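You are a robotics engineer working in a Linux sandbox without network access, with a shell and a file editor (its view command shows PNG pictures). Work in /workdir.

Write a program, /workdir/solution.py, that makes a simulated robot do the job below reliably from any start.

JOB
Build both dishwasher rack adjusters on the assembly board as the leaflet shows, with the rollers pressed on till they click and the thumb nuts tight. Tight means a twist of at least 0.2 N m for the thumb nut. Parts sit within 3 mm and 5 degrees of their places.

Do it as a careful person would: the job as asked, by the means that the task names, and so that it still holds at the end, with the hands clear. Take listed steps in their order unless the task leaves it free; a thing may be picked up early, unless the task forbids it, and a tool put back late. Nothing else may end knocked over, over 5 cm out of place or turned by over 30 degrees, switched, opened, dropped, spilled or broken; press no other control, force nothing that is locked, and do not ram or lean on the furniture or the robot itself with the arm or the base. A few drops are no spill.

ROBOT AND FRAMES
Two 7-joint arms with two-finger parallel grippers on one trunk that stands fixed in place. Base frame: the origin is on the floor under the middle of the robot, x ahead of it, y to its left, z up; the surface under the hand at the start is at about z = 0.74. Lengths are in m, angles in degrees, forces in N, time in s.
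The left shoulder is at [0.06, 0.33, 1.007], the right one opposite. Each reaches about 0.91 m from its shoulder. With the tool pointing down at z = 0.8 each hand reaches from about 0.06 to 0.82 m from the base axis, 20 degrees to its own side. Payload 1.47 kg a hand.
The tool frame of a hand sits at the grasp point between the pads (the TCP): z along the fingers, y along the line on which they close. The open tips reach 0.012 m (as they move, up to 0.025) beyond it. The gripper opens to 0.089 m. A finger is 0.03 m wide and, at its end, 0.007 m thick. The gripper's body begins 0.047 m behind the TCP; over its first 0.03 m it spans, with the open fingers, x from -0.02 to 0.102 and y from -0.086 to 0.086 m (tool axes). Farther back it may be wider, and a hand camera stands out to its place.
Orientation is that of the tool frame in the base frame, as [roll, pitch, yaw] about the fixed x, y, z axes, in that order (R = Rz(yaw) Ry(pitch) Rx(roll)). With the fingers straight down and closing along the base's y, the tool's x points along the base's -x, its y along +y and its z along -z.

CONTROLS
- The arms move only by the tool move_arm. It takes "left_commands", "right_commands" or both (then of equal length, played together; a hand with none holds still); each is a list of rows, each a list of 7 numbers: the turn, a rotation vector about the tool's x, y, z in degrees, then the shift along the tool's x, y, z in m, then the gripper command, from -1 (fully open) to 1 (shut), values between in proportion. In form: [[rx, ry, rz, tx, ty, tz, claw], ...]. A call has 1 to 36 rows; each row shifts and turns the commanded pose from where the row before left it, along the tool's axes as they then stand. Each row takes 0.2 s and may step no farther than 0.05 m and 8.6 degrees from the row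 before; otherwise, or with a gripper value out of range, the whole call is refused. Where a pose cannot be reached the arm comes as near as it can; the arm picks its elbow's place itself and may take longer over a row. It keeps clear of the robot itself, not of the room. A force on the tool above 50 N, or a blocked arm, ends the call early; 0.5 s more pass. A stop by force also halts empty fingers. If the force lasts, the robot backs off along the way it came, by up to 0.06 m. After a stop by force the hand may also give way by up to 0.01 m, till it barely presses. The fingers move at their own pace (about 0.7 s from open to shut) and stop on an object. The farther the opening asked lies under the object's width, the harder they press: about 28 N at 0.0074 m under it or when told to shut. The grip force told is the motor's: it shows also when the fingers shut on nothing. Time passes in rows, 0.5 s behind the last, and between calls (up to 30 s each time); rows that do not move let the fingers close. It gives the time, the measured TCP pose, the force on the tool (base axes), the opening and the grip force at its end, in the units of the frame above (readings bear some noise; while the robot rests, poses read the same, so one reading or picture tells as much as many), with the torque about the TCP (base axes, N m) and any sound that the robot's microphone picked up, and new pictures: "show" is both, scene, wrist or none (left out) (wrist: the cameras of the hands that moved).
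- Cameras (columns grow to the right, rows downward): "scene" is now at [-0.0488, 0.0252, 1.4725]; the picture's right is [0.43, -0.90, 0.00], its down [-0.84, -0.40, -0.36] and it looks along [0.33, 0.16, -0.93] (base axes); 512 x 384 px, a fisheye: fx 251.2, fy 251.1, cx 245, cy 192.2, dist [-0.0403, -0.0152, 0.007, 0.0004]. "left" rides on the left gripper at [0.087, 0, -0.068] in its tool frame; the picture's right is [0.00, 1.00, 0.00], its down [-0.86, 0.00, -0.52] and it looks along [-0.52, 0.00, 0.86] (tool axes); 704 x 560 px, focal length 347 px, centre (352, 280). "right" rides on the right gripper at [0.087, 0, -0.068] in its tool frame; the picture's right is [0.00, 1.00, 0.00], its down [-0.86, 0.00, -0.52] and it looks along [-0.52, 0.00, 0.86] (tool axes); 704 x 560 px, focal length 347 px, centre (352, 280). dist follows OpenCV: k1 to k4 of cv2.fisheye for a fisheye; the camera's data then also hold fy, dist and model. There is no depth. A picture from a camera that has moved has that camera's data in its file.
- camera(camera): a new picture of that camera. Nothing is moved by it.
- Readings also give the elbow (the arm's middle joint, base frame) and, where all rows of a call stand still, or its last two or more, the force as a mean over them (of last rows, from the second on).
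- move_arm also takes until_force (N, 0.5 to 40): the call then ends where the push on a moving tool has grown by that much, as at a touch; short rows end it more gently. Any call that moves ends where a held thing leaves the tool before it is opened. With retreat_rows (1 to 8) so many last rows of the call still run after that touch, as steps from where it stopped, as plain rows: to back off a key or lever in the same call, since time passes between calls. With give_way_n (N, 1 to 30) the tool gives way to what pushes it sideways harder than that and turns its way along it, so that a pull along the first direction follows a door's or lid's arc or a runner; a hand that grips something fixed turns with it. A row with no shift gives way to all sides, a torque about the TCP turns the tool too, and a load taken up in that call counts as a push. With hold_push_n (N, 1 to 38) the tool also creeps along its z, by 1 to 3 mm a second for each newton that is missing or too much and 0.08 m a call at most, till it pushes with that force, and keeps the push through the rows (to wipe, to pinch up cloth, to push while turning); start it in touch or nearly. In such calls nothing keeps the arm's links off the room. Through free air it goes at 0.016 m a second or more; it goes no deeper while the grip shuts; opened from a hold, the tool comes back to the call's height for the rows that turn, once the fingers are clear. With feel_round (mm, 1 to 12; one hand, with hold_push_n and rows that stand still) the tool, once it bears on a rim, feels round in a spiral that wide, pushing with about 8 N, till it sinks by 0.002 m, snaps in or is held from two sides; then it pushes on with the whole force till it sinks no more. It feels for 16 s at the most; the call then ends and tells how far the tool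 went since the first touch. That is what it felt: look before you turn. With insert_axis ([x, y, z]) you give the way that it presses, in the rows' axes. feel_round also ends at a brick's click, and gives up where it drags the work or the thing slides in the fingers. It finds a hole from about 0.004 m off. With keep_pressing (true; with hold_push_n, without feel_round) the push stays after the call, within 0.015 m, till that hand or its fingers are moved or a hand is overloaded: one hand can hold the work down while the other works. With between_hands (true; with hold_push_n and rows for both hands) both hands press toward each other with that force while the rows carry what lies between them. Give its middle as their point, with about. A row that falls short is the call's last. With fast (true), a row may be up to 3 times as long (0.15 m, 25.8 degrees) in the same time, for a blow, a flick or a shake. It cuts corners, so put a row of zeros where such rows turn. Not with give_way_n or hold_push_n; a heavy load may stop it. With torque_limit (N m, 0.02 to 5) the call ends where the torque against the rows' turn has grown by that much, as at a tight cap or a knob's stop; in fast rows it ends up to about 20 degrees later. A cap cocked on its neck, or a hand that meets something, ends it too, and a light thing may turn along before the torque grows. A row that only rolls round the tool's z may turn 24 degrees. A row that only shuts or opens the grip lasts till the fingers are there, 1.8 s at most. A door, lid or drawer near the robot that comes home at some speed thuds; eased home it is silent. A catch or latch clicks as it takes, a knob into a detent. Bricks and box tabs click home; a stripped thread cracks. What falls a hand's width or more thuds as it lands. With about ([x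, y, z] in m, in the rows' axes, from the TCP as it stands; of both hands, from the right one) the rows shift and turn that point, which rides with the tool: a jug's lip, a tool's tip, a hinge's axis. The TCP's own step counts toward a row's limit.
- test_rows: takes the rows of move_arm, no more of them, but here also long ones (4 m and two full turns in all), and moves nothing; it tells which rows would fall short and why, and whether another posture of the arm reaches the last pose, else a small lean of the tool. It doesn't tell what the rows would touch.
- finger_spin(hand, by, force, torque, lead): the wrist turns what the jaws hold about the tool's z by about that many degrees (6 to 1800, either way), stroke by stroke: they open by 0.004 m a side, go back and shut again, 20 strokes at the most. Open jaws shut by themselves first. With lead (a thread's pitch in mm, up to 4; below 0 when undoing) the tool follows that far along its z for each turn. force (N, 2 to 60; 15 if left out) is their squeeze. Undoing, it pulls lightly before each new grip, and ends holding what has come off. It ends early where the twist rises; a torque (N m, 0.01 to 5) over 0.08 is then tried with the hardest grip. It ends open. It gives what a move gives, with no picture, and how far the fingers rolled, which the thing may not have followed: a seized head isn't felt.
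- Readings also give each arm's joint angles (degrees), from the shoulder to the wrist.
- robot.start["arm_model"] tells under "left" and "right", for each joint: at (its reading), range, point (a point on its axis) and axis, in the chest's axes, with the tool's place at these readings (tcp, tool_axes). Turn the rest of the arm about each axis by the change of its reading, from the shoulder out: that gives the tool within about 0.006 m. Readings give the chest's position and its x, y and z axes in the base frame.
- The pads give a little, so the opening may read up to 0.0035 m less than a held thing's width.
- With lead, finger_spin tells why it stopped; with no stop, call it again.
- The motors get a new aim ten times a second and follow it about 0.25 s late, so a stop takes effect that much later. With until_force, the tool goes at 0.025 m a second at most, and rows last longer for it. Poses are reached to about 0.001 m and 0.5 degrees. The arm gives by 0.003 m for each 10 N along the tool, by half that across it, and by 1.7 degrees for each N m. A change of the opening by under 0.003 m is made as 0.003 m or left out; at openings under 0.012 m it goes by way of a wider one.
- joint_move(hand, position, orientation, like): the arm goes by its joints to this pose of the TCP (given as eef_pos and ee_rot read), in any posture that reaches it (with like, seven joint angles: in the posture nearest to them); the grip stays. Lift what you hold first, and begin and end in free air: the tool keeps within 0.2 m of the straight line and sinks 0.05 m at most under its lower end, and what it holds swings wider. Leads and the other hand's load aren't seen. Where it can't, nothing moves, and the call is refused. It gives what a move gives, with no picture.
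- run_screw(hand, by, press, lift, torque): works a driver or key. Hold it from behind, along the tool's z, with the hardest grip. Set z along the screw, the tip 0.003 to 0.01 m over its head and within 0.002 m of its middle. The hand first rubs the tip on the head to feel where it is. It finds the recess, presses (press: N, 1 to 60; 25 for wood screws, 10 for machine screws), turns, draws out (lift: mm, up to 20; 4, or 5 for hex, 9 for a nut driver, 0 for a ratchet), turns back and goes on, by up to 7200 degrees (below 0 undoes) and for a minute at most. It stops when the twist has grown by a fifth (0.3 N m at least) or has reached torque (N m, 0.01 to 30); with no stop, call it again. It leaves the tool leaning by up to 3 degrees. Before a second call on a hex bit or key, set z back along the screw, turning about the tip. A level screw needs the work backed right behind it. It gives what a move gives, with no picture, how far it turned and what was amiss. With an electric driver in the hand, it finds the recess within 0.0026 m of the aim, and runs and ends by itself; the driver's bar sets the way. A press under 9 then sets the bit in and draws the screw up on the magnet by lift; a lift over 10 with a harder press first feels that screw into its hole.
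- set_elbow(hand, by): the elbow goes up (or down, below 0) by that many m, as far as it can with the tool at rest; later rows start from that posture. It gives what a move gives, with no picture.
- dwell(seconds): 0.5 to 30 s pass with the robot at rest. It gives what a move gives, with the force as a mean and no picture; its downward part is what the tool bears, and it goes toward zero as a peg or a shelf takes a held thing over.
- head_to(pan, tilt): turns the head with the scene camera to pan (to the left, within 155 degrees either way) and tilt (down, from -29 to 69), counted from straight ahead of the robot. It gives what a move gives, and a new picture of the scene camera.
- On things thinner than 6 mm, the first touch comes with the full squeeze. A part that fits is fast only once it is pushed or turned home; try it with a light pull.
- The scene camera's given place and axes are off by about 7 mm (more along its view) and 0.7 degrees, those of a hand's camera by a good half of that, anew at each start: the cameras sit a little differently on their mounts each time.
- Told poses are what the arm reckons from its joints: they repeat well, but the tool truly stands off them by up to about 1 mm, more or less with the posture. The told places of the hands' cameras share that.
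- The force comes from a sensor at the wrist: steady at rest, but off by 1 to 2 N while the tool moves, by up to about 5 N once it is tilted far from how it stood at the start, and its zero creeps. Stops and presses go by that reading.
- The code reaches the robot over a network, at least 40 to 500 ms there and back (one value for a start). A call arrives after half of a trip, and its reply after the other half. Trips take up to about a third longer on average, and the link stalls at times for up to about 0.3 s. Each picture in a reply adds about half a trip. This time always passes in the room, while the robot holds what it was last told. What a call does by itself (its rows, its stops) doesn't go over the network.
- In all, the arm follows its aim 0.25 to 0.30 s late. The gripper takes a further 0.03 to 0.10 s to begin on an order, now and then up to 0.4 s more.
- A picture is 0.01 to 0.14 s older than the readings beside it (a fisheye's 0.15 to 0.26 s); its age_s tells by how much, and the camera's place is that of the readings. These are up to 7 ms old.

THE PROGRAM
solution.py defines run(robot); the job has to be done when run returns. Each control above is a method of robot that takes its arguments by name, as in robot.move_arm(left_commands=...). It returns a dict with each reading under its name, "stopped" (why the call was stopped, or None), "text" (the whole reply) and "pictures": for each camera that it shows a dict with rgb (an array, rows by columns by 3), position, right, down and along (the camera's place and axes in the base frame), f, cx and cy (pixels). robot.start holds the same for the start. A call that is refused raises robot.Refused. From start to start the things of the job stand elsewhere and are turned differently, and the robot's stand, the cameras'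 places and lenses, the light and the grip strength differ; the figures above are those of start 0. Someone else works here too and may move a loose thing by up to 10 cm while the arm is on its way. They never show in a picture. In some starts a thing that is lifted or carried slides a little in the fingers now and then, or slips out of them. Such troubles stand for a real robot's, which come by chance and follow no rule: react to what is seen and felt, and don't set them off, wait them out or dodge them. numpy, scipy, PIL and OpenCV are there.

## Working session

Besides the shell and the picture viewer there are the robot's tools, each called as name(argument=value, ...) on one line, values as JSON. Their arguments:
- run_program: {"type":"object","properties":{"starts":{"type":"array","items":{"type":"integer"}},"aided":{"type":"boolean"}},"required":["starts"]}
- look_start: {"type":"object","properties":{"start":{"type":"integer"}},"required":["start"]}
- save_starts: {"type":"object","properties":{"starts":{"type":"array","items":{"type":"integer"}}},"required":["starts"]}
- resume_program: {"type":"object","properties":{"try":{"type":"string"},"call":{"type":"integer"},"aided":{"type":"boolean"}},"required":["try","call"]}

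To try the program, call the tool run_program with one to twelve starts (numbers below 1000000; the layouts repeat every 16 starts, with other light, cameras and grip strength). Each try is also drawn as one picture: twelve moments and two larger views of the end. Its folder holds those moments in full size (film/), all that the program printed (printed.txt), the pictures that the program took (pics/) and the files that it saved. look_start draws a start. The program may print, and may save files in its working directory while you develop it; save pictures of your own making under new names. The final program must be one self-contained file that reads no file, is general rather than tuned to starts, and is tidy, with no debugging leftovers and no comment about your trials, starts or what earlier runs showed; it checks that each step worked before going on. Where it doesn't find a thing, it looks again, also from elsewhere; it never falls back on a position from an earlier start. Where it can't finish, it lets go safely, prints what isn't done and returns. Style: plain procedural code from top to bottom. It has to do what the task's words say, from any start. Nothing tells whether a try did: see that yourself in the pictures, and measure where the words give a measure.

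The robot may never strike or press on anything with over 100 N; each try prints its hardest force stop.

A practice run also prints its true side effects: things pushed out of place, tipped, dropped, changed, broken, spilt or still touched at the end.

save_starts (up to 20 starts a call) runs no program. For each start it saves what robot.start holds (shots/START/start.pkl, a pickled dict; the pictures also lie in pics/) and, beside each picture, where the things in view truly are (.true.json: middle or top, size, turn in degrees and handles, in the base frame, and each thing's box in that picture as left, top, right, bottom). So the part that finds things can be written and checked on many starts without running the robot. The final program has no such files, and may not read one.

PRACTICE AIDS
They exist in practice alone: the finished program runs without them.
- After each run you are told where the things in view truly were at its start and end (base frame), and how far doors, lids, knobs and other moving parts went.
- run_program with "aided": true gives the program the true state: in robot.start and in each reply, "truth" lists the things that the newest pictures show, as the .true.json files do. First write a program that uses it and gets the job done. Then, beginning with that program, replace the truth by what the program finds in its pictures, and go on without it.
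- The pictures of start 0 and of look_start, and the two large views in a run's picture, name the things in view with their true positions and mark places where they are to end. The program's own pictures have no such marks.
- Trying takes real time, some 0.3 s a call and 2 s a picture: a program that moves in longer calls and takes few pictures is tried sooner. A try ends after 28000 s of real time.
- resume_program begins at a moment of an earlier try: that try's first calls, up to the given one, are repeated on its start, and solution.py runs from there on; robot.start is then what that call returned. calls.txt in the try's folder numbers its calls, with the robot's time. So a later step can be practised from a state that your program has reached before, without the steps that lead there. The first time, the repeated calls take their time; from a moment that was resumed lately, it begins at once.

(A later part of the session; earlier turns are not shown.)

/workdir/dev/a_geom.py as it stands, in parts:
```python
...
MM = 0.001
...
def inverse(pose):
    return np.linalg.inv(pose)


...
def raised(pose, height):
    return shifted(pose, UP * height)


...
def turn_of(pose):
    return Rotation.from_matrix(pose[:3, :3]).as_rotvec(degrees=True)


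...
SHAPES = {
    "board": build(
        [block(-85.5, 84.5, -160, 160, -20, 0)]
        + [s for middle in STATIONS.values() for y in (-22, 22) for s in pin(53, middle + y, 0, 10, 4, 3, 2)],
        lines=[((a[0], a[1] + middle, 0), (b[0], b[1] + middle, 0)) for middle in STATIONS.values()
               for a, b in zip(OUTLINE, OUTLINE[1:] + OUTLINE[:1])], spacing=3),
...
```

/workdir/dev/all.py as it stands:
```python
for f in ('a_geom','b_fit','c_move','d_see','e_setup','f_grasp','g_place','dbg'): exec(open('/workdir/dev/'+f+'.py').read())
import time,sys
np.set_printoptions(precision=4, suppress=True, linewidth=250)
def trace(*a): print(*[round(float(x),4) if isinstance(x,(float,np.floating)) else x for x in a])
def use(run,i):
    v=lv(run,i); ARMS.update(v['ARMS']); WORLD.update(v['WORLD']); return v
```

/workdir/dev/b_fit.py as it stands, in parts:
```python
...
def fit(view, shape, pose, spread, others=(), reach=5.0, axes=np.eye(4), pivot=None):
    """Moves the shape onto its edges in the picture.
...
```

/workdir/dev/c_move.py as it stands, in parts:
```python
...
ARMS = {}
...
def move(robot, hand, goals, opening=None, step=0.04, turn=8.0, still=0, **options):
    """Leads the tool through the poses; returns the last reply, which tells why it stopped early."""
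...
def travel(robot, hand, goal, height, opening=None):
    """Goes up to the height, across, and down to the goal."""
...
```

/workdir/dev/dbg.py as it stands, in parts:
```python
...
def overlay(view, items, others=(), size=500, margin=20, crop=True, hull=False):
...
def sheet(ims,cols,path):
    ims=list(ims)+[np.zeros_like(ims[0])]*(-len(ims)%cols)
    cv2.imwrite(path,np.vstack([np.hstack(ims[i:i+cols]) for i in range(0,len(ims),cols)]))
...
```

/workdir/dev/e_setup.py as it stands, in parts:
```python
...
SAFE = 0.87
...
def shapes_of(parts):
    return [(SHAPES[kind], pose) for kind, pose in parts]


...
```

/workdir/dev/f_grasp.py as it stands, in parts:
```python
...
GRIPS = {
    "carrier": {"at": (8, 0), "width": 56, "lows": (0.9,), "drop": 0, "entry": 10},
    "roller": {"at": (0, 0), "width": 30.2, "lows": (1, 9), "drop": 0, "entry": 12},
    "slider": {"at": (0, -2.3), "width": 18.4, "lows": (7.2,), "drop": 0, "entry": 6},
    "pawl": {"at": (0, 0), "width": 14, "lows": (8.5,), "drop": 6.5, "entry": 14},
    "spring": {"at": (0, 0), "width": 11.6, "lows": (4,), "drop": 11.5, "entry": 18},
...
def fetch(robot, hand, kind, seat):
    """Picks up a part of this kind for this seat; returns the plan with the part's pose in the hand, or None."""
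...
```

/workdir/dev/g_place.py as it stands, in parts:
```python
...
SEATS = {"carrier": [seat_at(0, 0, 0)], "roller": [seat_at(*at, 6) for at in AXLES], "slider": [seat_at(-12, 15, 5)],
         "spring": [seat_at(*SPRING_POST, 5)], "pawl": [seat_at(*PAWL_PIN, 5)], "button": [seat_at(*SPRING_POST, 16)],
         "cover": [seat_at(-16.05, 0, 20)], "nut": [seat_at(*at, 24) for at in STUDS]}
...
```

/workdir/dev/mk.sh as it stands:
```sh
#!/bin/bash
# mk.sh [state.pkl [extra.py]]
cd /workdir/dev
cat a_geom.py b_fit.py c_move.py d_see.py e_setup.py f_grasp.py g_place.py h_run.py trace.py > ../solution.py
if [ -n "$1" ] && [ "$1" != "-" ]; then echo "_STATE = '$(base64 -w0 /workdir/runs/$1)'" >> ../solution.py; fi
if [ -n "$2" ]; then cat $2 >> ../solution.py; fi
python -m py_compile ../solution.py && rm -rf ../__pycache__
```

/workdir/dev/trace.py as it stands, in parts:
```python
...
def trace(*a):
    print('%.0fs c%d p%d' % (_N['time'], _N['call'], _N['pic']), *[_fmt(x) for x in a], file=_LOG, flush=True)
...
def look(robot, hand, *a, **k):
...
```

View /tmp/s.png

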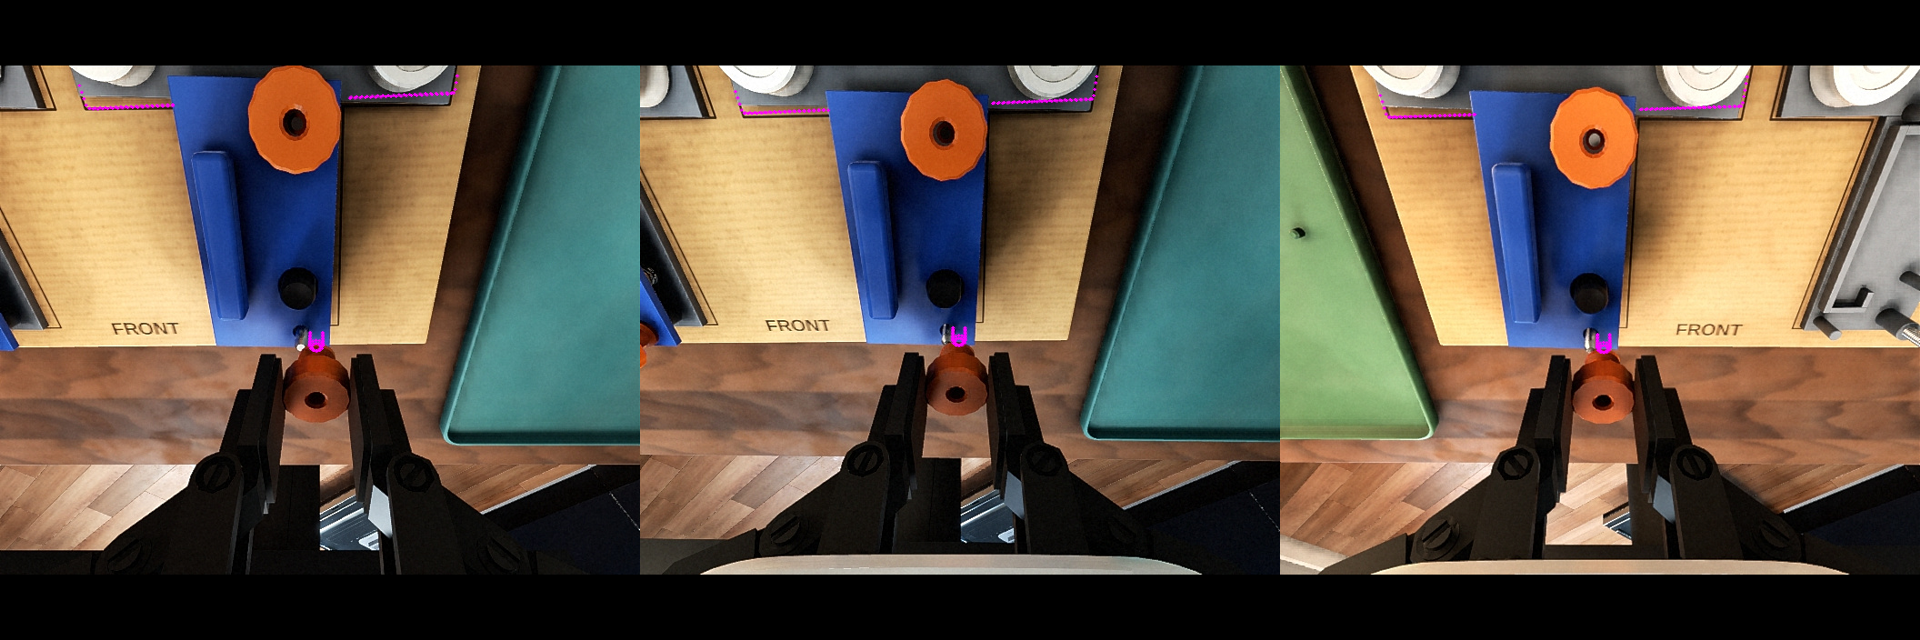

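```bash
cd /workdir/runs; grep "survey" 018_start2/trace.txt | cut -c1-420;  sed -n '/begin left pawl/,$p' 018_start8/trace.txt | head -12 | cut -c1-300; grep "survey left" 018_start8/trace.txt | head -1 | cut -c1-420; cd ../dev; python - <<'E'
exec(open('/workdir/dev/all.py').read())
ims=[]
for run,i in (('018_start2',9),('018_start2',10),('018_start8',57),('018_start3',20),('018_start3',21),('018_start10',25)):
    v=use(run,i); arm=ARMS[v['hand']]
    ims.append(overlay(v,shapes_of(arm['loose']),size=640,crop=False)[60:-60])
sheet(ims,3,'/tmp/s.png')
E
```

```text
56s c30 p10 survey left 1 [('carrier', 0.7367, 0.3365, 1), ('cover', 0.5826, 0.3458, 1), ('slider', 0.6956, 0.414, -179), ('pawl', 0.7299, 0.2502, 1), ('roller', 0.6156, 0.4142, 0), ('roller', 0.5506, 0.4134, 0), ('nut', 0.5733, 0.244, 0), ('nut', 0.536, 0.2773, 0), ('button', 0.6198, 0.2505, 0), ('spring', 0.6679, 0.2513, 0)]
94s c51 p18 survey right 1 [('carrier', 0.7368, -0.3019, -1), ('cover', 0.5828, -0.2874, -1), ('slider', 0.6982, -0.223, -1), ('pawl', 0.7269, -0.3881, -1), ('roller', 0.618, -0.2201, 0), ('roller', 0.5531, -0.2189, 0), ('nut', 0.5338, -0.3545, 0), ('nut', 0.5334, -0.407, 0), ('button', 0.6172, -0.3844, 0), ('spring', 0.6651, -0.385, 0)]
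373s c225 p50 === begin left pawl
373s c225 p50 plan pawl 1.59 8.5 10 0.04098 -0.4567 0.024 0.02
385s c233 p53 survey left 1 [('cover', 0.5907, 0.4166, -1), ('pawl', 0.7358, 0.3175, -1), ('nut', 0.5792, 0.315, 0), ('nut', 0.5424, 0.3492, 0), ('button', 0.6258, 0.3204, 0)]
385s c233 p53 plan pawl 1.59 8.5 10 -0.971 -0.4567 0.024 0.02
397s c240 p56 survey left 1 [('cover', 0.5908, 0.4165, -1), ('pawl', 0.7355, 0.3175, -1), ('nut', 0.5792, 0.3149, 0), ('nut', 0.5425, 0.349, 0), ('button', 0.6258, 0.3203, 0)]
397s c240 p56 plan pawl 1.59 8.5 10 -0.9056 -0.4567 0.024 0.02
408s c247 p59 survey left 1 [('cover', 0.5908, 0.4166, -1), ('pawl', 0.7357, 0.3178, -1), ('nut', 0.5792, 0.3148, 0), ('nut', 0.5425, 0.349, 0), ('button', 0.6259, 0.3204, 0)]
408s c247 p59 plan pawl 1.59 8.5 10 -0.5889 -0.4567 0.024 0.02
420s c254 p62 survey left 1 [('cover', 0.5909, 0.4167, -1), ('pawl', 0.7359, 0.3176, -1), ('nut', 0.5794, 0.3151, 0), ('nut', 0.5425, 0.3493, 0), ('button', 0.626, 0.3204, 0)]
420s c254 p62 plan pawl 1.59 8.5 10 -0.777 -0.4567 0.024 0.02
431s c261 p65 survey left 1 [('cover', 0.5908, 0.4164, -1), ('pawl', 0.7359, 0.3177, -1), ('nut', 0.5793, 0.3146, 0), ('nut', 0.5425, 0.3489, 0), ('button', 0.6258, 0.3201, 0)]
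431s c261 p65 plan pawl 1.59 8.5 10 -0.9446 -0.4567 0.024 0.02
58s c30 p10 survey left 1 [('carrier', 0.7445, 0.4038, 0), ('cover', 0.5911, 0.4166, 0), ('slider', 0.7053, 0.4821, 0), ('pawl', 0.7357, 0.3177, -1), ('roller', 0.6258, 0.4842, 0), ('roller', 0.5607, 0.485, 0), ('nut', 0.5796, 0.3148, 0), ('nut', 0.5429, 0.349, 0), ('spring', 0.6743, 0.3201, 0), ('button', 0.6263, 0.3205, 0)]
```

View /tmp/s.png

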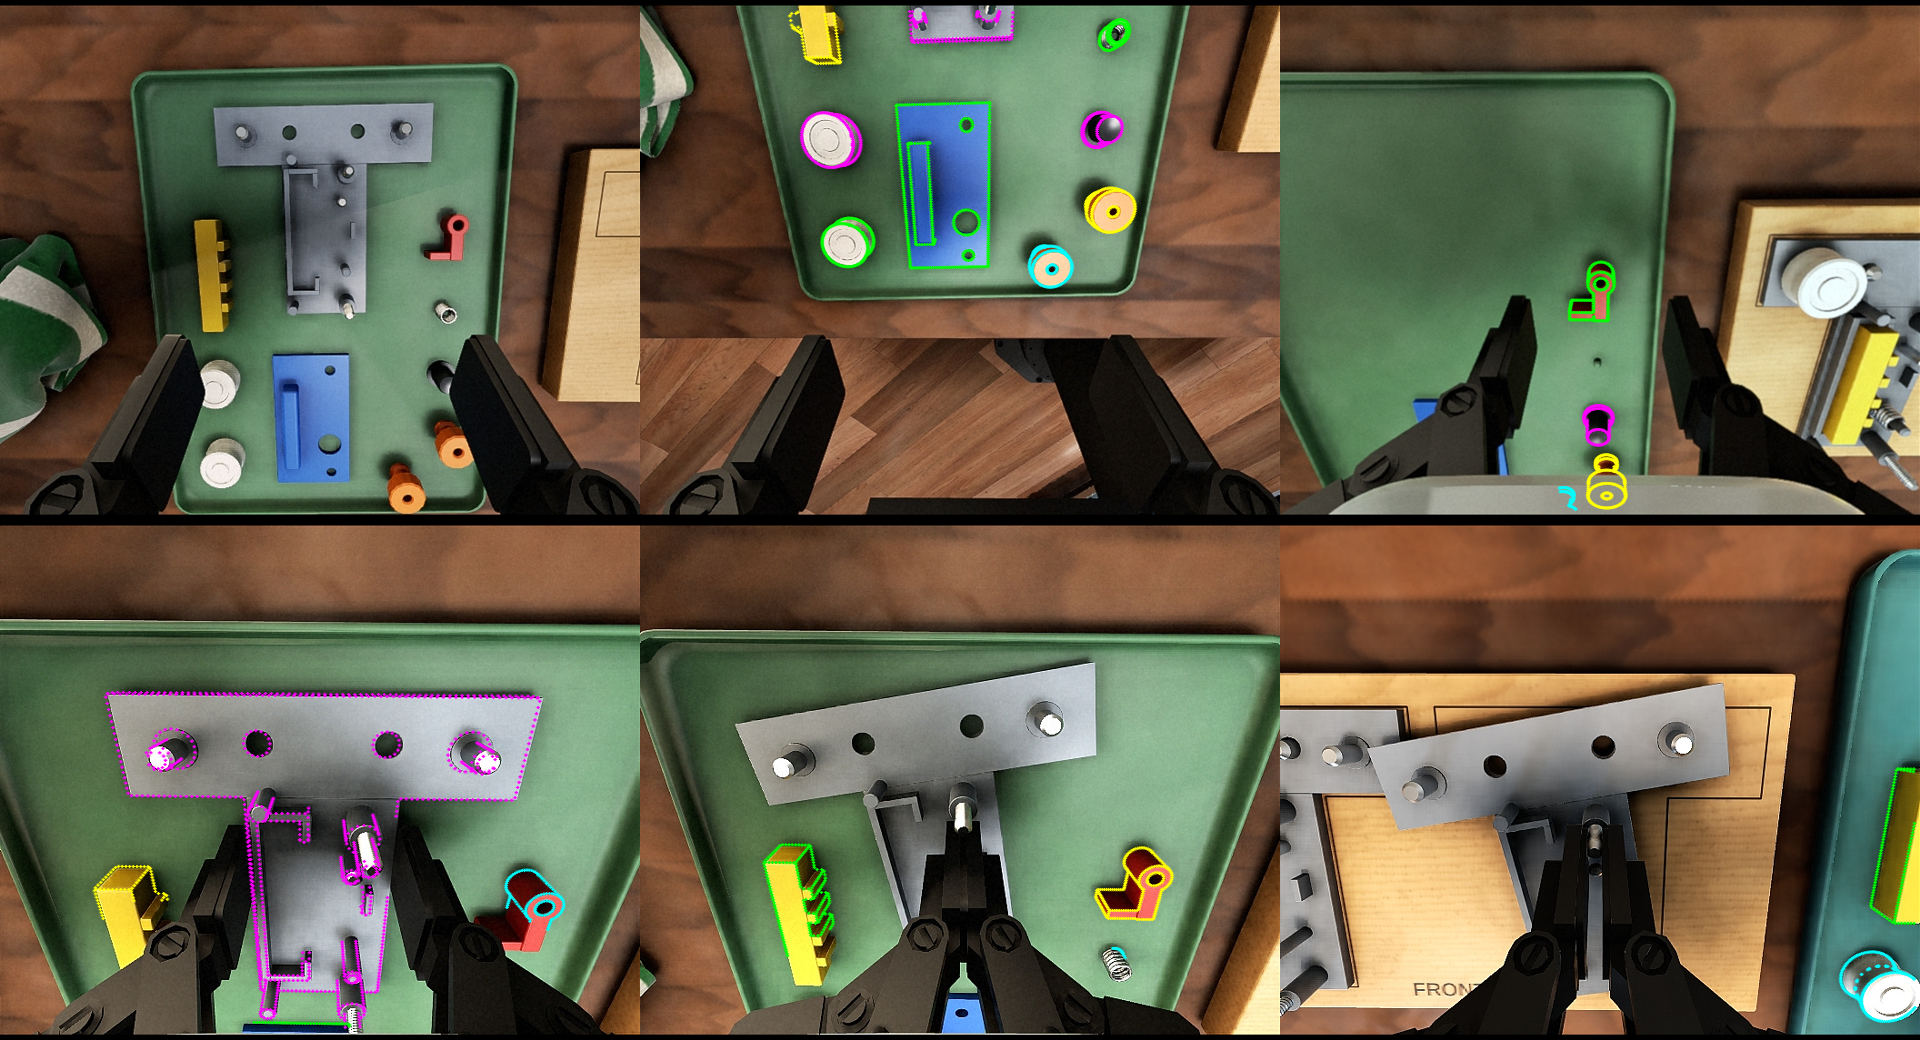

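```bash
cd /workdir/runs; python - <<'E'
import re,glob
for d in sorted(glob.glob('018_*')):
    g=None;out=[]
    for l in open(d+'/trace.txt'):
        if 'gripped' in l: g=float(l.split('gripped')[1].split()[0])
        m=re.search(r'p(\d+)   held (\w+) ([\d.]+) \[(.*?)\] \[(.*?)\]',l)
        if m:
            v=[float(x) for x in m[4].split()]; r=[float(x) for x in m[5].split()]
            if max(map(abs,v))>0.4 or float(m[3])<g-0.12 or max(abs(r[0]),abs(r[1]))>1.2: out.append((m[1],m[2],g,m[3],v,r))
    print(d,*out,sep='\n   ')
E
cat 018_start3/printed.txt | head; grep -h "placed" 018_*/trace.txt | awk '$6<0.6' | cut -c1-120; grep -c felt 018_*/trace.txt | tr '\n' ' '; grep -h "seen" 018_*/trace.txt | tr -d '[]' | awk '($6*$6+$7*$7)>2' | head
```

```text
018_start0
018_start1
   ('29', 'roller', 0.9231, '0.8', [-0.09, -0.05, 0.02], [-0.05, -0.12, -30.07])
   ('41', 'roller', 0.8993, '0.7467', [-0.1, 0.03, 0.03], [0.19, -0.19, 39.95])
018_start10
018_start11
   ('29', 'roller', 0.8428, '0.6855', [-0.13, 0.04, 0.03], [0.09, -0.1, -39.63])
   ('33', 'roller', 0.831, '0.8489', [-0.6, 0.03, -0.05], [-0.09, -0.15, -39.47])
   ('41', 'roller', 0.8487, '0.6954', [-0.05, -0.03, 0.01], [-0.22, -0.17, 50.18])
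018_start13
   ('65', 'nut', 0.7557, '0.608', [-0.1, 0.21, 0.02], [0.4, -0.31, -9.55])
   ('96', 'button', 0.321, '0.4625', [0.5, 0.16, 0.05], [0.3, 0.29, 0.07])
   ('113', 'nut', 0.7211, '0.5604', [-0.04, -0.1, 0.03], [-0.05, -0.37, 0.4])
018_start14
   ('29', 'roller', 0.8693, '0.7255', [-0.12, -0.0, 0.04], [-0.02, -0.04, -39.9])
   ('68', 'nut', 0.8218, '0.6667', [-0.08, 0.04, 0.03], [-0.16, 0.05, -19.8])
   ('107', 'nut', 0.7446, '0.538', [-0.08, -0.02, 0.01], [0.14, 0.19, 0.01])
018_start2
018_start3
018_start4
   ('49', 'spring', 0.7478, '0.6228', [-0.12, -0.01, -0.01], [-0.04, 0.15, 10.07])
   ('103', 'nut', 0.7989, '0.6573', [-0.07, 0.1, 0.02], [0.05, 0.18, -0.04])
018_start5
   ('49', 'spring', 0.8911, '0.7143', [-0.15, -0.17, -0.01], [-0.14, 0.34, 10.29])
   ('57', 'button', 0.4824, '0.225', [-0.28, -0.02, -0.02], [0.01, -0.02, 0.02])
018_start7
   ('41', 'roller', 0.8816, '0.6556', [-0.14, -0.05, 0.01], [-0.12, 0.13, 29.79])
   ('49', 'spring', 0.8211, '0.7288', [-0.41, -0.15, -0.03], [0.18, -0.3, 19.91])
   ('57', 'button', 0.5897, '0.3974', [0.07, 0.02, 0.01], [0.0, 0.04, -0.0])
018_start8
Traceback (most recent call last):
  File "solution.py", line 1248, in run
    _run(robot)
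    ~~~~^^^^^^^
  File "solution.py", line 1183, in run
    work(robot)
    ~~~~^^^^^^^
  File "solution.py", line 1194, in work
    install(robot, hand, kind, seat)
    ~~~~~~~^^^^^^^^^^^^^^^^^^^^^^^^^
831s c501 p97 placed button 0.4797 [-0.09 -0.05 -0.24] [0.26 -0.03 0.00]
018_start0/trace.txt:8 018_start1/trace.txt:9 018_start10/trace.txt:0 018_start11/trace.txt:7 018_start13/trace.txt:10 018_start14/trace.txt:7 018_start2/trace.txt:4 018_start3/trace.txt:0 018_start4/trace.txt:9 018_start5/trace.txt:3 018_start7/trace.txt:13 018_start8/trace.txt:5 458s c252 p55 seen button 1.47 -0.36 0.00 1.779e-08
764s c443 p89 seen spring 1.21 1.47 0.00 -3.078e-10
416s c214 p47 seen spring 0.06 1.69 0.00 4.442e-09
```

```bash
cd /workdir/dev; ls ../runs/018_start3/c0*; sed -n '/begin left carrier/,$p' ../runs/018_start3/trace.txt | head -8 | cut -c1-160; cat > x3.py <<'E'
def resumed(robot, loc):
    hand='left'; arm=ARMS[hand]
    GRIPS['carrier'].update(at=(28.5,-14),width=11,lows=(7,))
    plan=fetch(robot,hand,'carrier',arm['station'])
    for k in range(8):
        r=move(robot,hand,[raised(arm['aim'],0.01)],step=0.005)
        v=look(robot,hand)
        held,sup=fit(v,SHAPES['carrier'],v['tool']@plan['grip'],(3,.5,3,1,5,2),axes=v['tool'],reach=10)
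        trace('up',arm['opening'],arm['force'],sup,(inverse(v['tool'])@held-plan['grip'])[:3,3]/MM,turn_of(held))
E
./mk.sh 018_start3/c0051.pkl x3.py
```

```text
../runs/018_start3/c0052.pkl
../runs/018_start3/c0062.pkl
93s c52 p18 === begin left carrier
93s c52 p18 plan carrier 6.466e-06 0.9 10 -0.1722 -0.1871 0.066 0.062
96s c54 p19 seen carrier [-0.13 -0.28 0.00] 0.01623
99s c56 p19   steer [-0.29 -0.26 0.14] [0.11 0.11 0.16]
101s c57 p19 lower False [-0.01 0.16 -0.04] [0.00 0.00 -0.20] []
103s c58 p19 shut carrier 0.0559 27.6 [0.01 -0.08 0.16] [-0.31 0.16 -0.14] [-29.7, 59.1, 44.4, 79.2, -49.5, 51.0, 26.5]
103s c59 p20 gripped 0.813 [-0.08 -0.96 0.02] [0.07 -0.00 0.07]
105s c60 p20 lifted 0.0496 [0.00 0.00 -0.10]base64: /workdir/runs/018_start3/c0051.pkl: No such file or directory
```

resume_program(try="018_start3", call=51)

```text
start 3: the program ran to its end; ended at 200 s after 67 calls; force stops 0; side effects: none; picture: runs/019_start3/film.png
truly, at the start (base frame, m): assembly board middle [0.692, 0.014, 0.755], turned -90.0 degrees; adjuster carrier middle [0.736, 0.324, 0.762], turned -90.0 degrees; toothed slider middle [0.696, 0.4, 0.751], turned -90.0 degrees; ratchet pawl middle [0.72, 0.243, 0.751], turned -90.0 degrees; button spring middle [0.666, 0.24, 0.749], turned -90.0 degrees; adjuster button middle [0.618, 0.24, 0.752], turned -90.0 degrees; adjuster cover middle [0.582, 0.336, 0.752], turned -90.0 degrees; adjuster carrier middle [0.736, -0.296, 0.762], turned -90.0 degrees; toothed slider middle [0.696, -0.22, 0.751], turned -90.0 degrees; ratchet pawl middle [0.72, -0.376, 0.751], turned -90.0 degrees; button spring middle [0.666, -0.38, 0.749], turned -90.0 degrees; adjuster button middle [0.626, -0.402, 0.752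], turned -172.0 degrees; adjuster cover middle [0.582, -0.284, 0.752], turned -90.0 degrees; rail roller middle [0.616, 0.404, 0.752], turned -90.0 degrees; thumb nut middle [0.571, 0.234, 0.756], turned -90.0 degrees; rail roller middle [0.551, 0.404, 0.752], turned -90.0 degrees
truly, at the end (base frame, m): assembly board middle [0.692, 0.014, 0.755], turned -90.0 degrees; adjuster carrier middle [0.741, 0.334, 0.762], turned -85.0 degrees; toothed slider middle [0.696, 0.4, 0.751], turned -90.0 degrees; ratchet pawl middle [0.72, 0.243, 0.751], turned -90.0 degrees; button spring middle [0.666, 0.24, 0.749], turned -90.0 degrees; adjuster button middle [0.618, 0.24, 0.752], turned -90.0 degrees; adjuster cover middle [0.582, 0.336, 0.752], turned -90.0 degrees; adjuster carrier middle [0.736, -0.296, 0.762], turned -90.0 degrees; toothed slider middle [0.696, -0.22, 0.751], turned -90.0 degrees; ratchet pawl middle [0.72, -0.376, 0.751], turned -90.0 degrees; button spring middle [0.666, -0.38, 0.749], turned -90.0 degrees; adjuster button middle [0.626, -0.402, 0.752], turned -172.0 degrees; adjuster cover middle [0.582, -0.284, 0.752], turned -90.0 degrees; rail roller middle [0.616, 0.404, 0.752], turned -90.0 degrees; thumb nut middle [0.571, 0.234, 0.756], turned -90.0 degrees; rail roller middle [0.551, 0.404, 0.752], turned -90.0 degrees
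Traceback (most recent call last):
  File "solution.py", line 1248, in run
    _run(robot)
    ~~~~^^^^^^^
  File "solution.py", line 1183, in run
    work(robot)
    ~~~~^^^^^^^
  File "solution.py", line 1194, in work
    install(robot, hand, kind, seat)
    ~~~~~~~^^^^^^^^^^^^^^^^^^^^^^^^^
  File "solution.py", line 1121, in install
    raise RuntimeError("lost")
RuntimeError: lost
```

```bash
cd /workdir; grep -v "steer" runs/019_start3/trace.txt | cut -c1-200 | head -40
```

```text
93s c3 p0 mount [0.09 0.00 -0.07] [-24.32 -24.47 87.50]
95s c6 p0 mount [0.09 0.00 -0.07] [-24.35 -24.43 87.58]
105s c12 p2 board [0.6900 0.0150 0.7600] 0 0.83
109s c14 p3 calibration view left 0.9046 [0.6909 0.0096 0.7567] [-0.31 -0.58 -0.28] [2.5, 53.6, 41.0, 63.3, -38.0, 76.2, 116.0]
114s c16 p4 calibration view left 0.9205 [0.6902 0.0113 0.7558] [-0.06 0.42 -0.34] [-13.1, 27.9, 40.8, 119.0, -91.5, 28.5, 99.3]
118s c19 p5 calibration view left 0.92 [0.6880 0.0116 0.7572] [-0.12 -0.60 -0.20] [-7.9, 52.2, 49.2, 71.5, -38.7, 72.5, 40.6]
122s c21 p6 calibration view left 0.8624 [0.6893 0.0152 0.7558] [0.30 -0.45 -0.27] [-18.9, 57.9, 62.9, 75.1, -48.1, 72.0, -32.5]
126s c23 p7 calibration view left 0.8762 [0.6889 0.0120 0.7565] [-0.09 0.09 -0.29] [-28.3, 37.3, 54.9, 110.3, -55.3, 33.9, 38.1]
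126s c23 p7 calibration left [-0.60 -0.89 -4.08 0.06 -0.09 -0.06 0.93 -2.56 -0.03 -0.23] 1.638 0.2954
130s c26 p8 tray left [0.6654 0.3230 0.7440] -0.2153 0.52 0.8955
138s c30 p10 survey left 1 [('carrier', 0.7358, 0.3226, 0), ('cover', 0.582, 0.3347, 0), ('slider', 0.6961, 0.4009, 0), ('pawl', 0.7275, 0.2366, 0), ('roller', 0.6163, 0.4025, 0), ('roller', 0.5512, 0
145s c33 p11 calibration view right 0.9382 [0.6962 0.0107 0.7634] [0.35 -0.73 -0.17] [8.4, 57.6, 39.7, 54.7, -38.2, 79.3, 117.1]
150s c36 p12 calibration view right 0.9146 [0.6952 0.0172 0.7665] [0.85 0.11 0.28] [-7.9, 30.2, 40.2, 115.7, -89.5, 32.3, 100.1]
154s c39 p13 calibration view right 0.9039 [0.6975 0.0169 0.7639] [0.87 -0.64 -0.21] [-3.1, 54.5, 48.6, 66.5, -39.2, 74.2, 42.6]
158s c41 p14 calibration view right 0.9268 [0.6917 0.0199 0.7630] [0.21 -0.01 -0.17] [-14.6, 58.8, 61.9, 72.0, -48.2, 72.6, -30.9]
162s c44 p15 calibration view right 0.8801 [0.6952 0.0185 0.7657] [0.94 -0.00 0.06] [-23.7, 39.2, 54.5, 107.3, -57.1, 36.2, 42.1]
162s c44 p15 calibration right [-0.43 3.39 3.51 -0.04 0.85 -0.03 2.19 -0.18 1.50 0.20] 1.533 0.3068
167s c47 p16 tray right [0.6669 -0.2953 0.7455] 0.1381 0.5157 0.9018
176s c51 p18 survey right 1 [('carrier', 0.7373, -0.2949, 0), ('cover', 0.583, -0.2831, 0), ('slider', 0.697, -0.2171, 0), ('pawl', 0.7293, -0.381, 0), ('roller', 0.6167, -0.2153, 0), ('roller', 0.551
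179s c52 p18 === begin left carrier
179s c52 p18 plan carrier 9.443e-06 0.9 10 -0.2057 -0.2283 0.066 0.062
181s c54 p19 seen carrier [-0.11 -0.14 0.00] 0.04486
187s c57 p19 lower False [0.36 0.42 0.29] [-0.20 0.10 -0.20] []
189s c58 p19 shut carrier 0.0559 28 [-0.05 0.05 0.28] [0.4572 0.6198 0.9876] [-30.4, 59.3, 45.3, 79.5, -50.2, 50.9, 26.0]
189s c59 p20 gripped 0.8192 [0.47 -0.64 -0.02] [0.07 0.01 0.03]
190s c60 p20 lifted 0.0548 [0.00 -0.10 -0.10]
191s c61 p20 !! move_arm stopped in row 1 (left hand): the held thing left the tool; the commanded pose is now the measured one []
191s c61 p20 arrived 0 [-0.40 0.20 0.50]
191s c62 p21 === lost
200s c67 p23 Traceback (most recent call last):
  File "solution.py", line 1248, in run
    _run(robot)
    ~~~~^^^^^^^
  File "solution.py", line 1183, in run
    work(robot)
    ~~~~^^^^^^^
  File "solution.py", line 1194, in work
    install(robot, hand, kind, seat)
    ~~~~~~~^^^^^^^^^^^^^^^^^^^^^^^^^
  File "solution.py", line 1121, in install
```

```bash
cd /workdir/dev; sed -i '2i set -e' mk.sh; sed -i 's|^if \[ -n "$1" \] && \[ "$1" != "-" \]; then|if [ -n "$1" ] \&\& [ "$1" != "-" ]; then test -f /workdir/runs/$1 \|\| { echo "BAD CHECKPOINT"; echo "raise SystemExit" > ../solution.py; exit 1; };|' mk.sh; ./mk.sh 018_start3/c0052.pkl x3.py; tail -3 ../solution.py | cut -c1-100
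```

```text
        v=look(robot,hand)
        held,sup=fit(v,SHAPES['carrier'],v['tool']@plan['grip'],(3,.5,3,1,5,2),axes=v['tool'],reach=
        trace('up',arm['opening'],arm['force'],sup,(inverse(v['tool'])@held-plan['grip'])[:3,3]/MM,t
```

resume_program(try="018_start3", call=52)

```text
start 3: the program ran to its end; ended at 116 s after 24 calls; force stops 0; side effects: adj carrier0 is still touched; picture: runs/020_start3/film.png
truly, at the start (base frame, m): assembly board middle [0.692, 0.014, 0.755], turned -90.0 degrees; adjuster carrier middle [0.736, 0.324, 0.762], turned -90.0 degrees; toothed slider middle [0.696, 0.4, 0.751], turned -90.0 degrees; ratchet pawl middle [0.72, 0.243, 0.751], turned -90.0 degrees; button spring middle [0.666, 0.24, 0.749], turned -90.0 degrees; adjuster button middle [0.618, 0.24, 0.752], turned -90.0 degrees; adjuster cover middle [0.582, 0.336, 0.752], turned -90.0 degrees; adjuster carrier middle [0.736, -0.296, 0.762], turned -90.0 degrees; toothed slider middle [0.696, -0.22, 0.751], turned -90.0 degrees; ratchet pawl middle [0.72, -0.376, 0.751], turned -90.0 degrees; button spring middle [0.666, -0.38, 0.749], turned -90.0 degrees; adjuster button middle [0.626, -0.402, 0.752], turned -172.0 degrees; adjuster cover middle [0.582, -0.284, 0.752], turned -90.0 degrees; rail roller middle [0.616, 0.404, 0.752], turned -90.0 degrees; thumb nut middle [0.571, 0.234, 0.756], turned -90.0 degrees; rail roller middle [0.551, 0.404, 0.752], turned -90.0 degrees
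truly, at the end (base frame, m): assembly board middle [0.692, 0.014, 0.755], turned -90.0 degrees; adjuster carrier middle [0.737, 0.322, 0.857], turned -90.0 degrees; toothed slider middle [0.696, 0.4, 0.751], turned -90.0 degrees; ratchet pawl middle [0.72, 0.243, 0.751], turned -90.0 degrees; button spring middle [0.666, 0.24, 0.749], turned -90.0 degrees; adjuster button middle [0.618, 0.24, 0.752], turned -90.0 degrees; adjuster cover middle [0.582, 0.336, 0.752], turned -90.0 degrees; adjuster carrier middle [0.736, -0.296, 0.762], turned -90.0 degrees; toothed slider middle [0.696, -0.22, 0.751], turned -90.0 degrees; ratchet pawl middle [0.72, -0.376, 0.751], turned -90.0 degrees; button spring middle [0.666, -0.38, 0.749], turned -90.0 degrees; adjuster button middle [0.626, -0.402, 0.752], turned -172.0 degrees; adjuster cover middle [0.582, -0.284, 0.752], turned -90.0 degrees; rail roller middle [0.616, 0.404, 0.752], turned -90.0 degrees; rail roller middle [0.551, 0.404, 0.752], turned -90.0 degrees; thumb nut middle [0.534, 0.268, 0.756], turned -90.0 degrees
```

```bash
cd /workdir; grep -v "steer" runs/020_start3/trace.txt | cut -c1-200 | head -40
```

```text
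93s c52 p18 plan carrier 6.466e-06 7 10 -0.1722 -0.1871 0.021 0.023
97s c54 p19 seen carrier [-0.16 -0.32 0.00] 0.02603
102s c57 p19 lower False [-0.26 0.46 -0.50] [0.00 -0.10 0.00] []
103s c58 p19 shut carrier 0.0107 27.6 [-0.11 -0.17 0.11] [-0.26 0.36 -0.50] [-25.8, 61.7, 44.6, 72.1, -49.0, 54.3, 25.1]
103s c59 p20 gripped 0.881 [0.03 -0.94 0.08] [0.05 -0.02 -0.19]
105s c60 p20 lifted 0.0107 [-0.3000 -0.1000 -0.8000]
106s c62 p21 up 0.0107 [0.10 -0.10 -0.70] 0.9068 [0.06 -0.01 -0.23] [0.19 0.14 -0.38]
107s c64 p22 up 0.0107 [0.1000 0.0000 -0.8000] 0.8923 [0.06 -0.01 -0.25] [0.24 0.12 -0.39]
109s c66 p23 up 0.0107 [-0.2000 -0.1000 -0.8000] 0.9019 [0.04 -0.02 -0.21] [0.21 0.12 -0.41]
110s c68 p24 up 0.0107 [-0.1000 -0.1000 -0.8000] 0.8923 [0.04 -0.02 -0.20] [0.25 0.04 -0.43]
112s c70 p25 up 0.0107 [0.1000 -0.1000 -0.9000] 0.9035 [0.03 -0.03 -0.22] [0.26 0.10 -0.36]
113s c72 p26 up 0.0107 [0.10 -0.10 -0.70] 0.9051 [0.05 -0.02 -0.21] [0.25 0.05 -0.41]
114s c74 p27 up 0.0107 [0.1000 -0.1000 -0.8000] 0.9051 [0.08 -0.01 -0.26] [0.23 0.06 -0.44]
116s c76 p28 up 0.0107 [0.0000 0.1000 -0.8000] 0.9019 [0.06 -0.03 -0.21] [0.30 0.01 -0.44]
```

```bash
cd /workdir/dev; grep "=== begin" ../runs/018_start1/trace.txt | tail -2;  grep "=== begin" ../runs/018_start11/trace.txt | tail -1; cat > x3.py <<'E'
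def resumed(robot, loc):
    hand='right'; arm=ARMS[hand]; kind='pawl'
    GRIPS['pawl'].update(lows=(1.5,),drop=14)
    plan=fetch(robot,hand,kind,arm['station']@SEATS[kind][0])
    travel(robot, hand, raised(plan["place"], 0.01), SAFE)
    trace('arrived',arm['opening'])
    v=look(robot,hand)
    held,sup=fit(v,SHAPES[kind],v['tool']@plan['grip'],(3,.5,3,1,5,2),axes=v['tool'],reach=10)
    trace('up',arm['opening'],arm['force'],sup,(inverse(v['tool'])@held-plan['grip'])[:3,3]/MM,turn_of(held))
E
C=$(grep "=== begin" ../runs/018_start1/trace.txt | tail -1 | awk '{print substr($2,2)}'); echo $C; ./mk.sh 018_start1/c0$C.pkl x3.py
```

```text
855s c445 p83 === begin right slider
888s c465 p87 === begin right pawl
830s c421 p81 === begin right slider
465
```

resume_program(try="018_start1", call=465)

```text
start 1: the program ran to its end; ended at 908 s after 11 calls; force stops 0; side effects: adj pawl1 is still touched; picture: runs/021_start1/film.png
truly, at the start (base frame, m): assembly board middle [0.727, -0.092, 0.755], turned -90.0 degrees; adjuster carrier middle [0.771, 0.218, 0.762], turned -90.0 degrees; toothed slider middle [0.731, 0.294, 0.751], turned -90.0 degrees; ratchet pawl middle [0.755, 0.137, 0.751], turned -90.0 degrees; button spring middle [0.701, 0.134, 0.749], turned -90.0 degrees; adjuster button middle [0.653, 0.134, 0.752], turned -90.0 degrees; adjuster cover middle [0.617, 0.23, 0.752], turned -90.0 degrees; adjuster carrier middle [0.771, -0.402, 0.762], turned -90.0 degrees; toothed slider middle [0.731, -0.326, 0.751], turned -90.0 degrees; ratchet pawl middle [0.755, -0.482, 0.751], turned -90.0 degrees; button spring middle [0.701, -0.486, 0.749], turned -90.0 degrees; adjuster button middle [0.653, -0.486, 0.752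], turned -90.0 degrees; adjuster cover middle [0.617, -0.39, 0.752], turned -90.0 degrees; rail roller middle [0.651, 0.298, 0.752], turned -90.0 degrees; thumb nut middle [0.606, 0.128, 0.756], turned -90.0 degrees; rail roller middle [0.586, 0.298, 0.752], turned -90.0 degrees
truly, at the end (base frame, m): assembly board middle [0.722, -0.089, 0.755], turned -88.0 degrees; adjuster carrier middle [0.72, -0.009, 0.778], turned -90.0 degrees; ratchet pawl middle [0.72, -0.014, 0.772], turned -94.0 degrees; button spring middle [0.684, -0.022, 0.77], turned -78.0 degrees; adjuster button middle [0.684, -0.021, 0.784], turned -89.0 degrees; adjuster cover middle [0.705, -0.008, 0.788], turned -90.0 degrees; adjuster carrier middle [0.725, -0.166, 0.778], turned -89.0 degrees; toothed slider middle [0.713, -0.153, 0.772], turned -89.0 degrees; ratchet pawl middle [0.725, -0.171, 0.795], turned -82.0 degrees; adjuster cover middle [0.617, -0.39, 0.752], turned -90.0 degrees; rail roller middle [0.771, 0.041, 0.774], turned -119.0 degrees; thumb nut middle [0.745, -0.023, 0.796], turned -144.0 degrees; rail roller middle [0.771, -0.059, 0.774], turned -129.0 degrees; thumb nut middle [0.66, -0.022, 0.796], turned -135.0 degrees; rail roller middle [0.775, -0.115, 0.774], turned -48.0 degrees; thumb nut middle [0.606, -0.492, 0.756], turned -90.0 degrees
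```

```bash
cd /workdir; grep -v "steer" runs/021_start1/trace.txt | cut -c1-200 | head -40; awk '/^## c47[45] /{p=1} /^## c476/{p=0} p' runs/018_start1/replies.txt | grep -v "^left_\|chest\|head\|elbow\|joint" | cut -c1-330;  awk '/^## c43[01] /{p=1} /^## c432/{p=0} p' runs/018_start11/replies.txt | grep -v "^left_\|chest\|head\|elbow\|joint" | cut -c1-330
```

```text
888s c465 p87 plan pawl 1.55 1.5 10 0.2137 1.131 0.024 0.02
894s c468 p88 seen pawl [-0.39 0.43 0.00] -0.1333
900s c471 p88 lower False [-0.03 0.17 0.23] [-0.10 -0.60 0.30] []
901s c472 p88 shut pawl 0.0139 28 [-0.26 -0.45 0.32] [0.07 0.47 0.13] [-34.7, 62.3, 36.4, 66.1, -37.0, 52.6, 3.6]
901s c473 p89 gripped 0.5968 [-0.06 0.86 0.00] [-0.0010 0.0020 0.7191]
903s c474 p89 lifted 0.0139 [-0.30 -0.40 0.00]
907s c475 p89 arrived 0.0139
907s c476 p90 up 0.0139 [0.01 -0.36 -0.03] 0.705 [-0.87 0.42 0.37] [-0.12 -2.23 6.52]
## c474 move_arm {'right_commands': 4} 
time_s: 901.9
right_eef_pos: [0.7588, -0.4871, 0.7955]
right_ee_rot: [180.0, -10.1, 0.1]
right_ft_force: [-0.2, -0.5, 0.0]
right_moment: [0.05, -0.03, 0.01]
right_grip_width: 0.0139
right_grasp_force: 28.0
## c475 move_arm {'right_commands': 15} 
time_s: 904.1
right_eef_pos: [0.7404, -0.3045, 0.8697]
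right_ee_rot: [-180.0, -10.4, 0.7]
right_ft_force: [-0.4, -1.1, 0.3]
right_moment: [0.12, -0.07, 0.02]
right_grip_width: 0.0
right_grasp_force: 22.8
stopped in row 7 (right hand): the held thing left the tool; the commanded pose is now the measured one
## c430 move_arm {'right_commands': 4} 
time_s: 846.2
right_eef_pos: [0.6937, -0.2887, 0.7973]
right_ee_rot: [-180.0, -9.8, -0.2]
right_ft_force: [-1.0, 0.8, -0.7]
right_moment: [-0.12, -0.14, -0.02]
right_grip_width: 0.0184
right_grasp_force: 27.8
## c431 move_arm {'right_commands': 12} 
time_s: 848.0
right_eef_pos: [0.6857, -0.2059, 0.8691]
right_ee_rot: [179.9, -10.1, -0.4]
right_ft_force: [-1.0, 0.3, -0.5]
right_moment: [-0.08, -0.16, 0.0]
right_grip_width: 0.0
right_grasp_force: 21.2
stopped in row 5 (right hand): the held thing left the tool; the commanded pose is now the measured one
```

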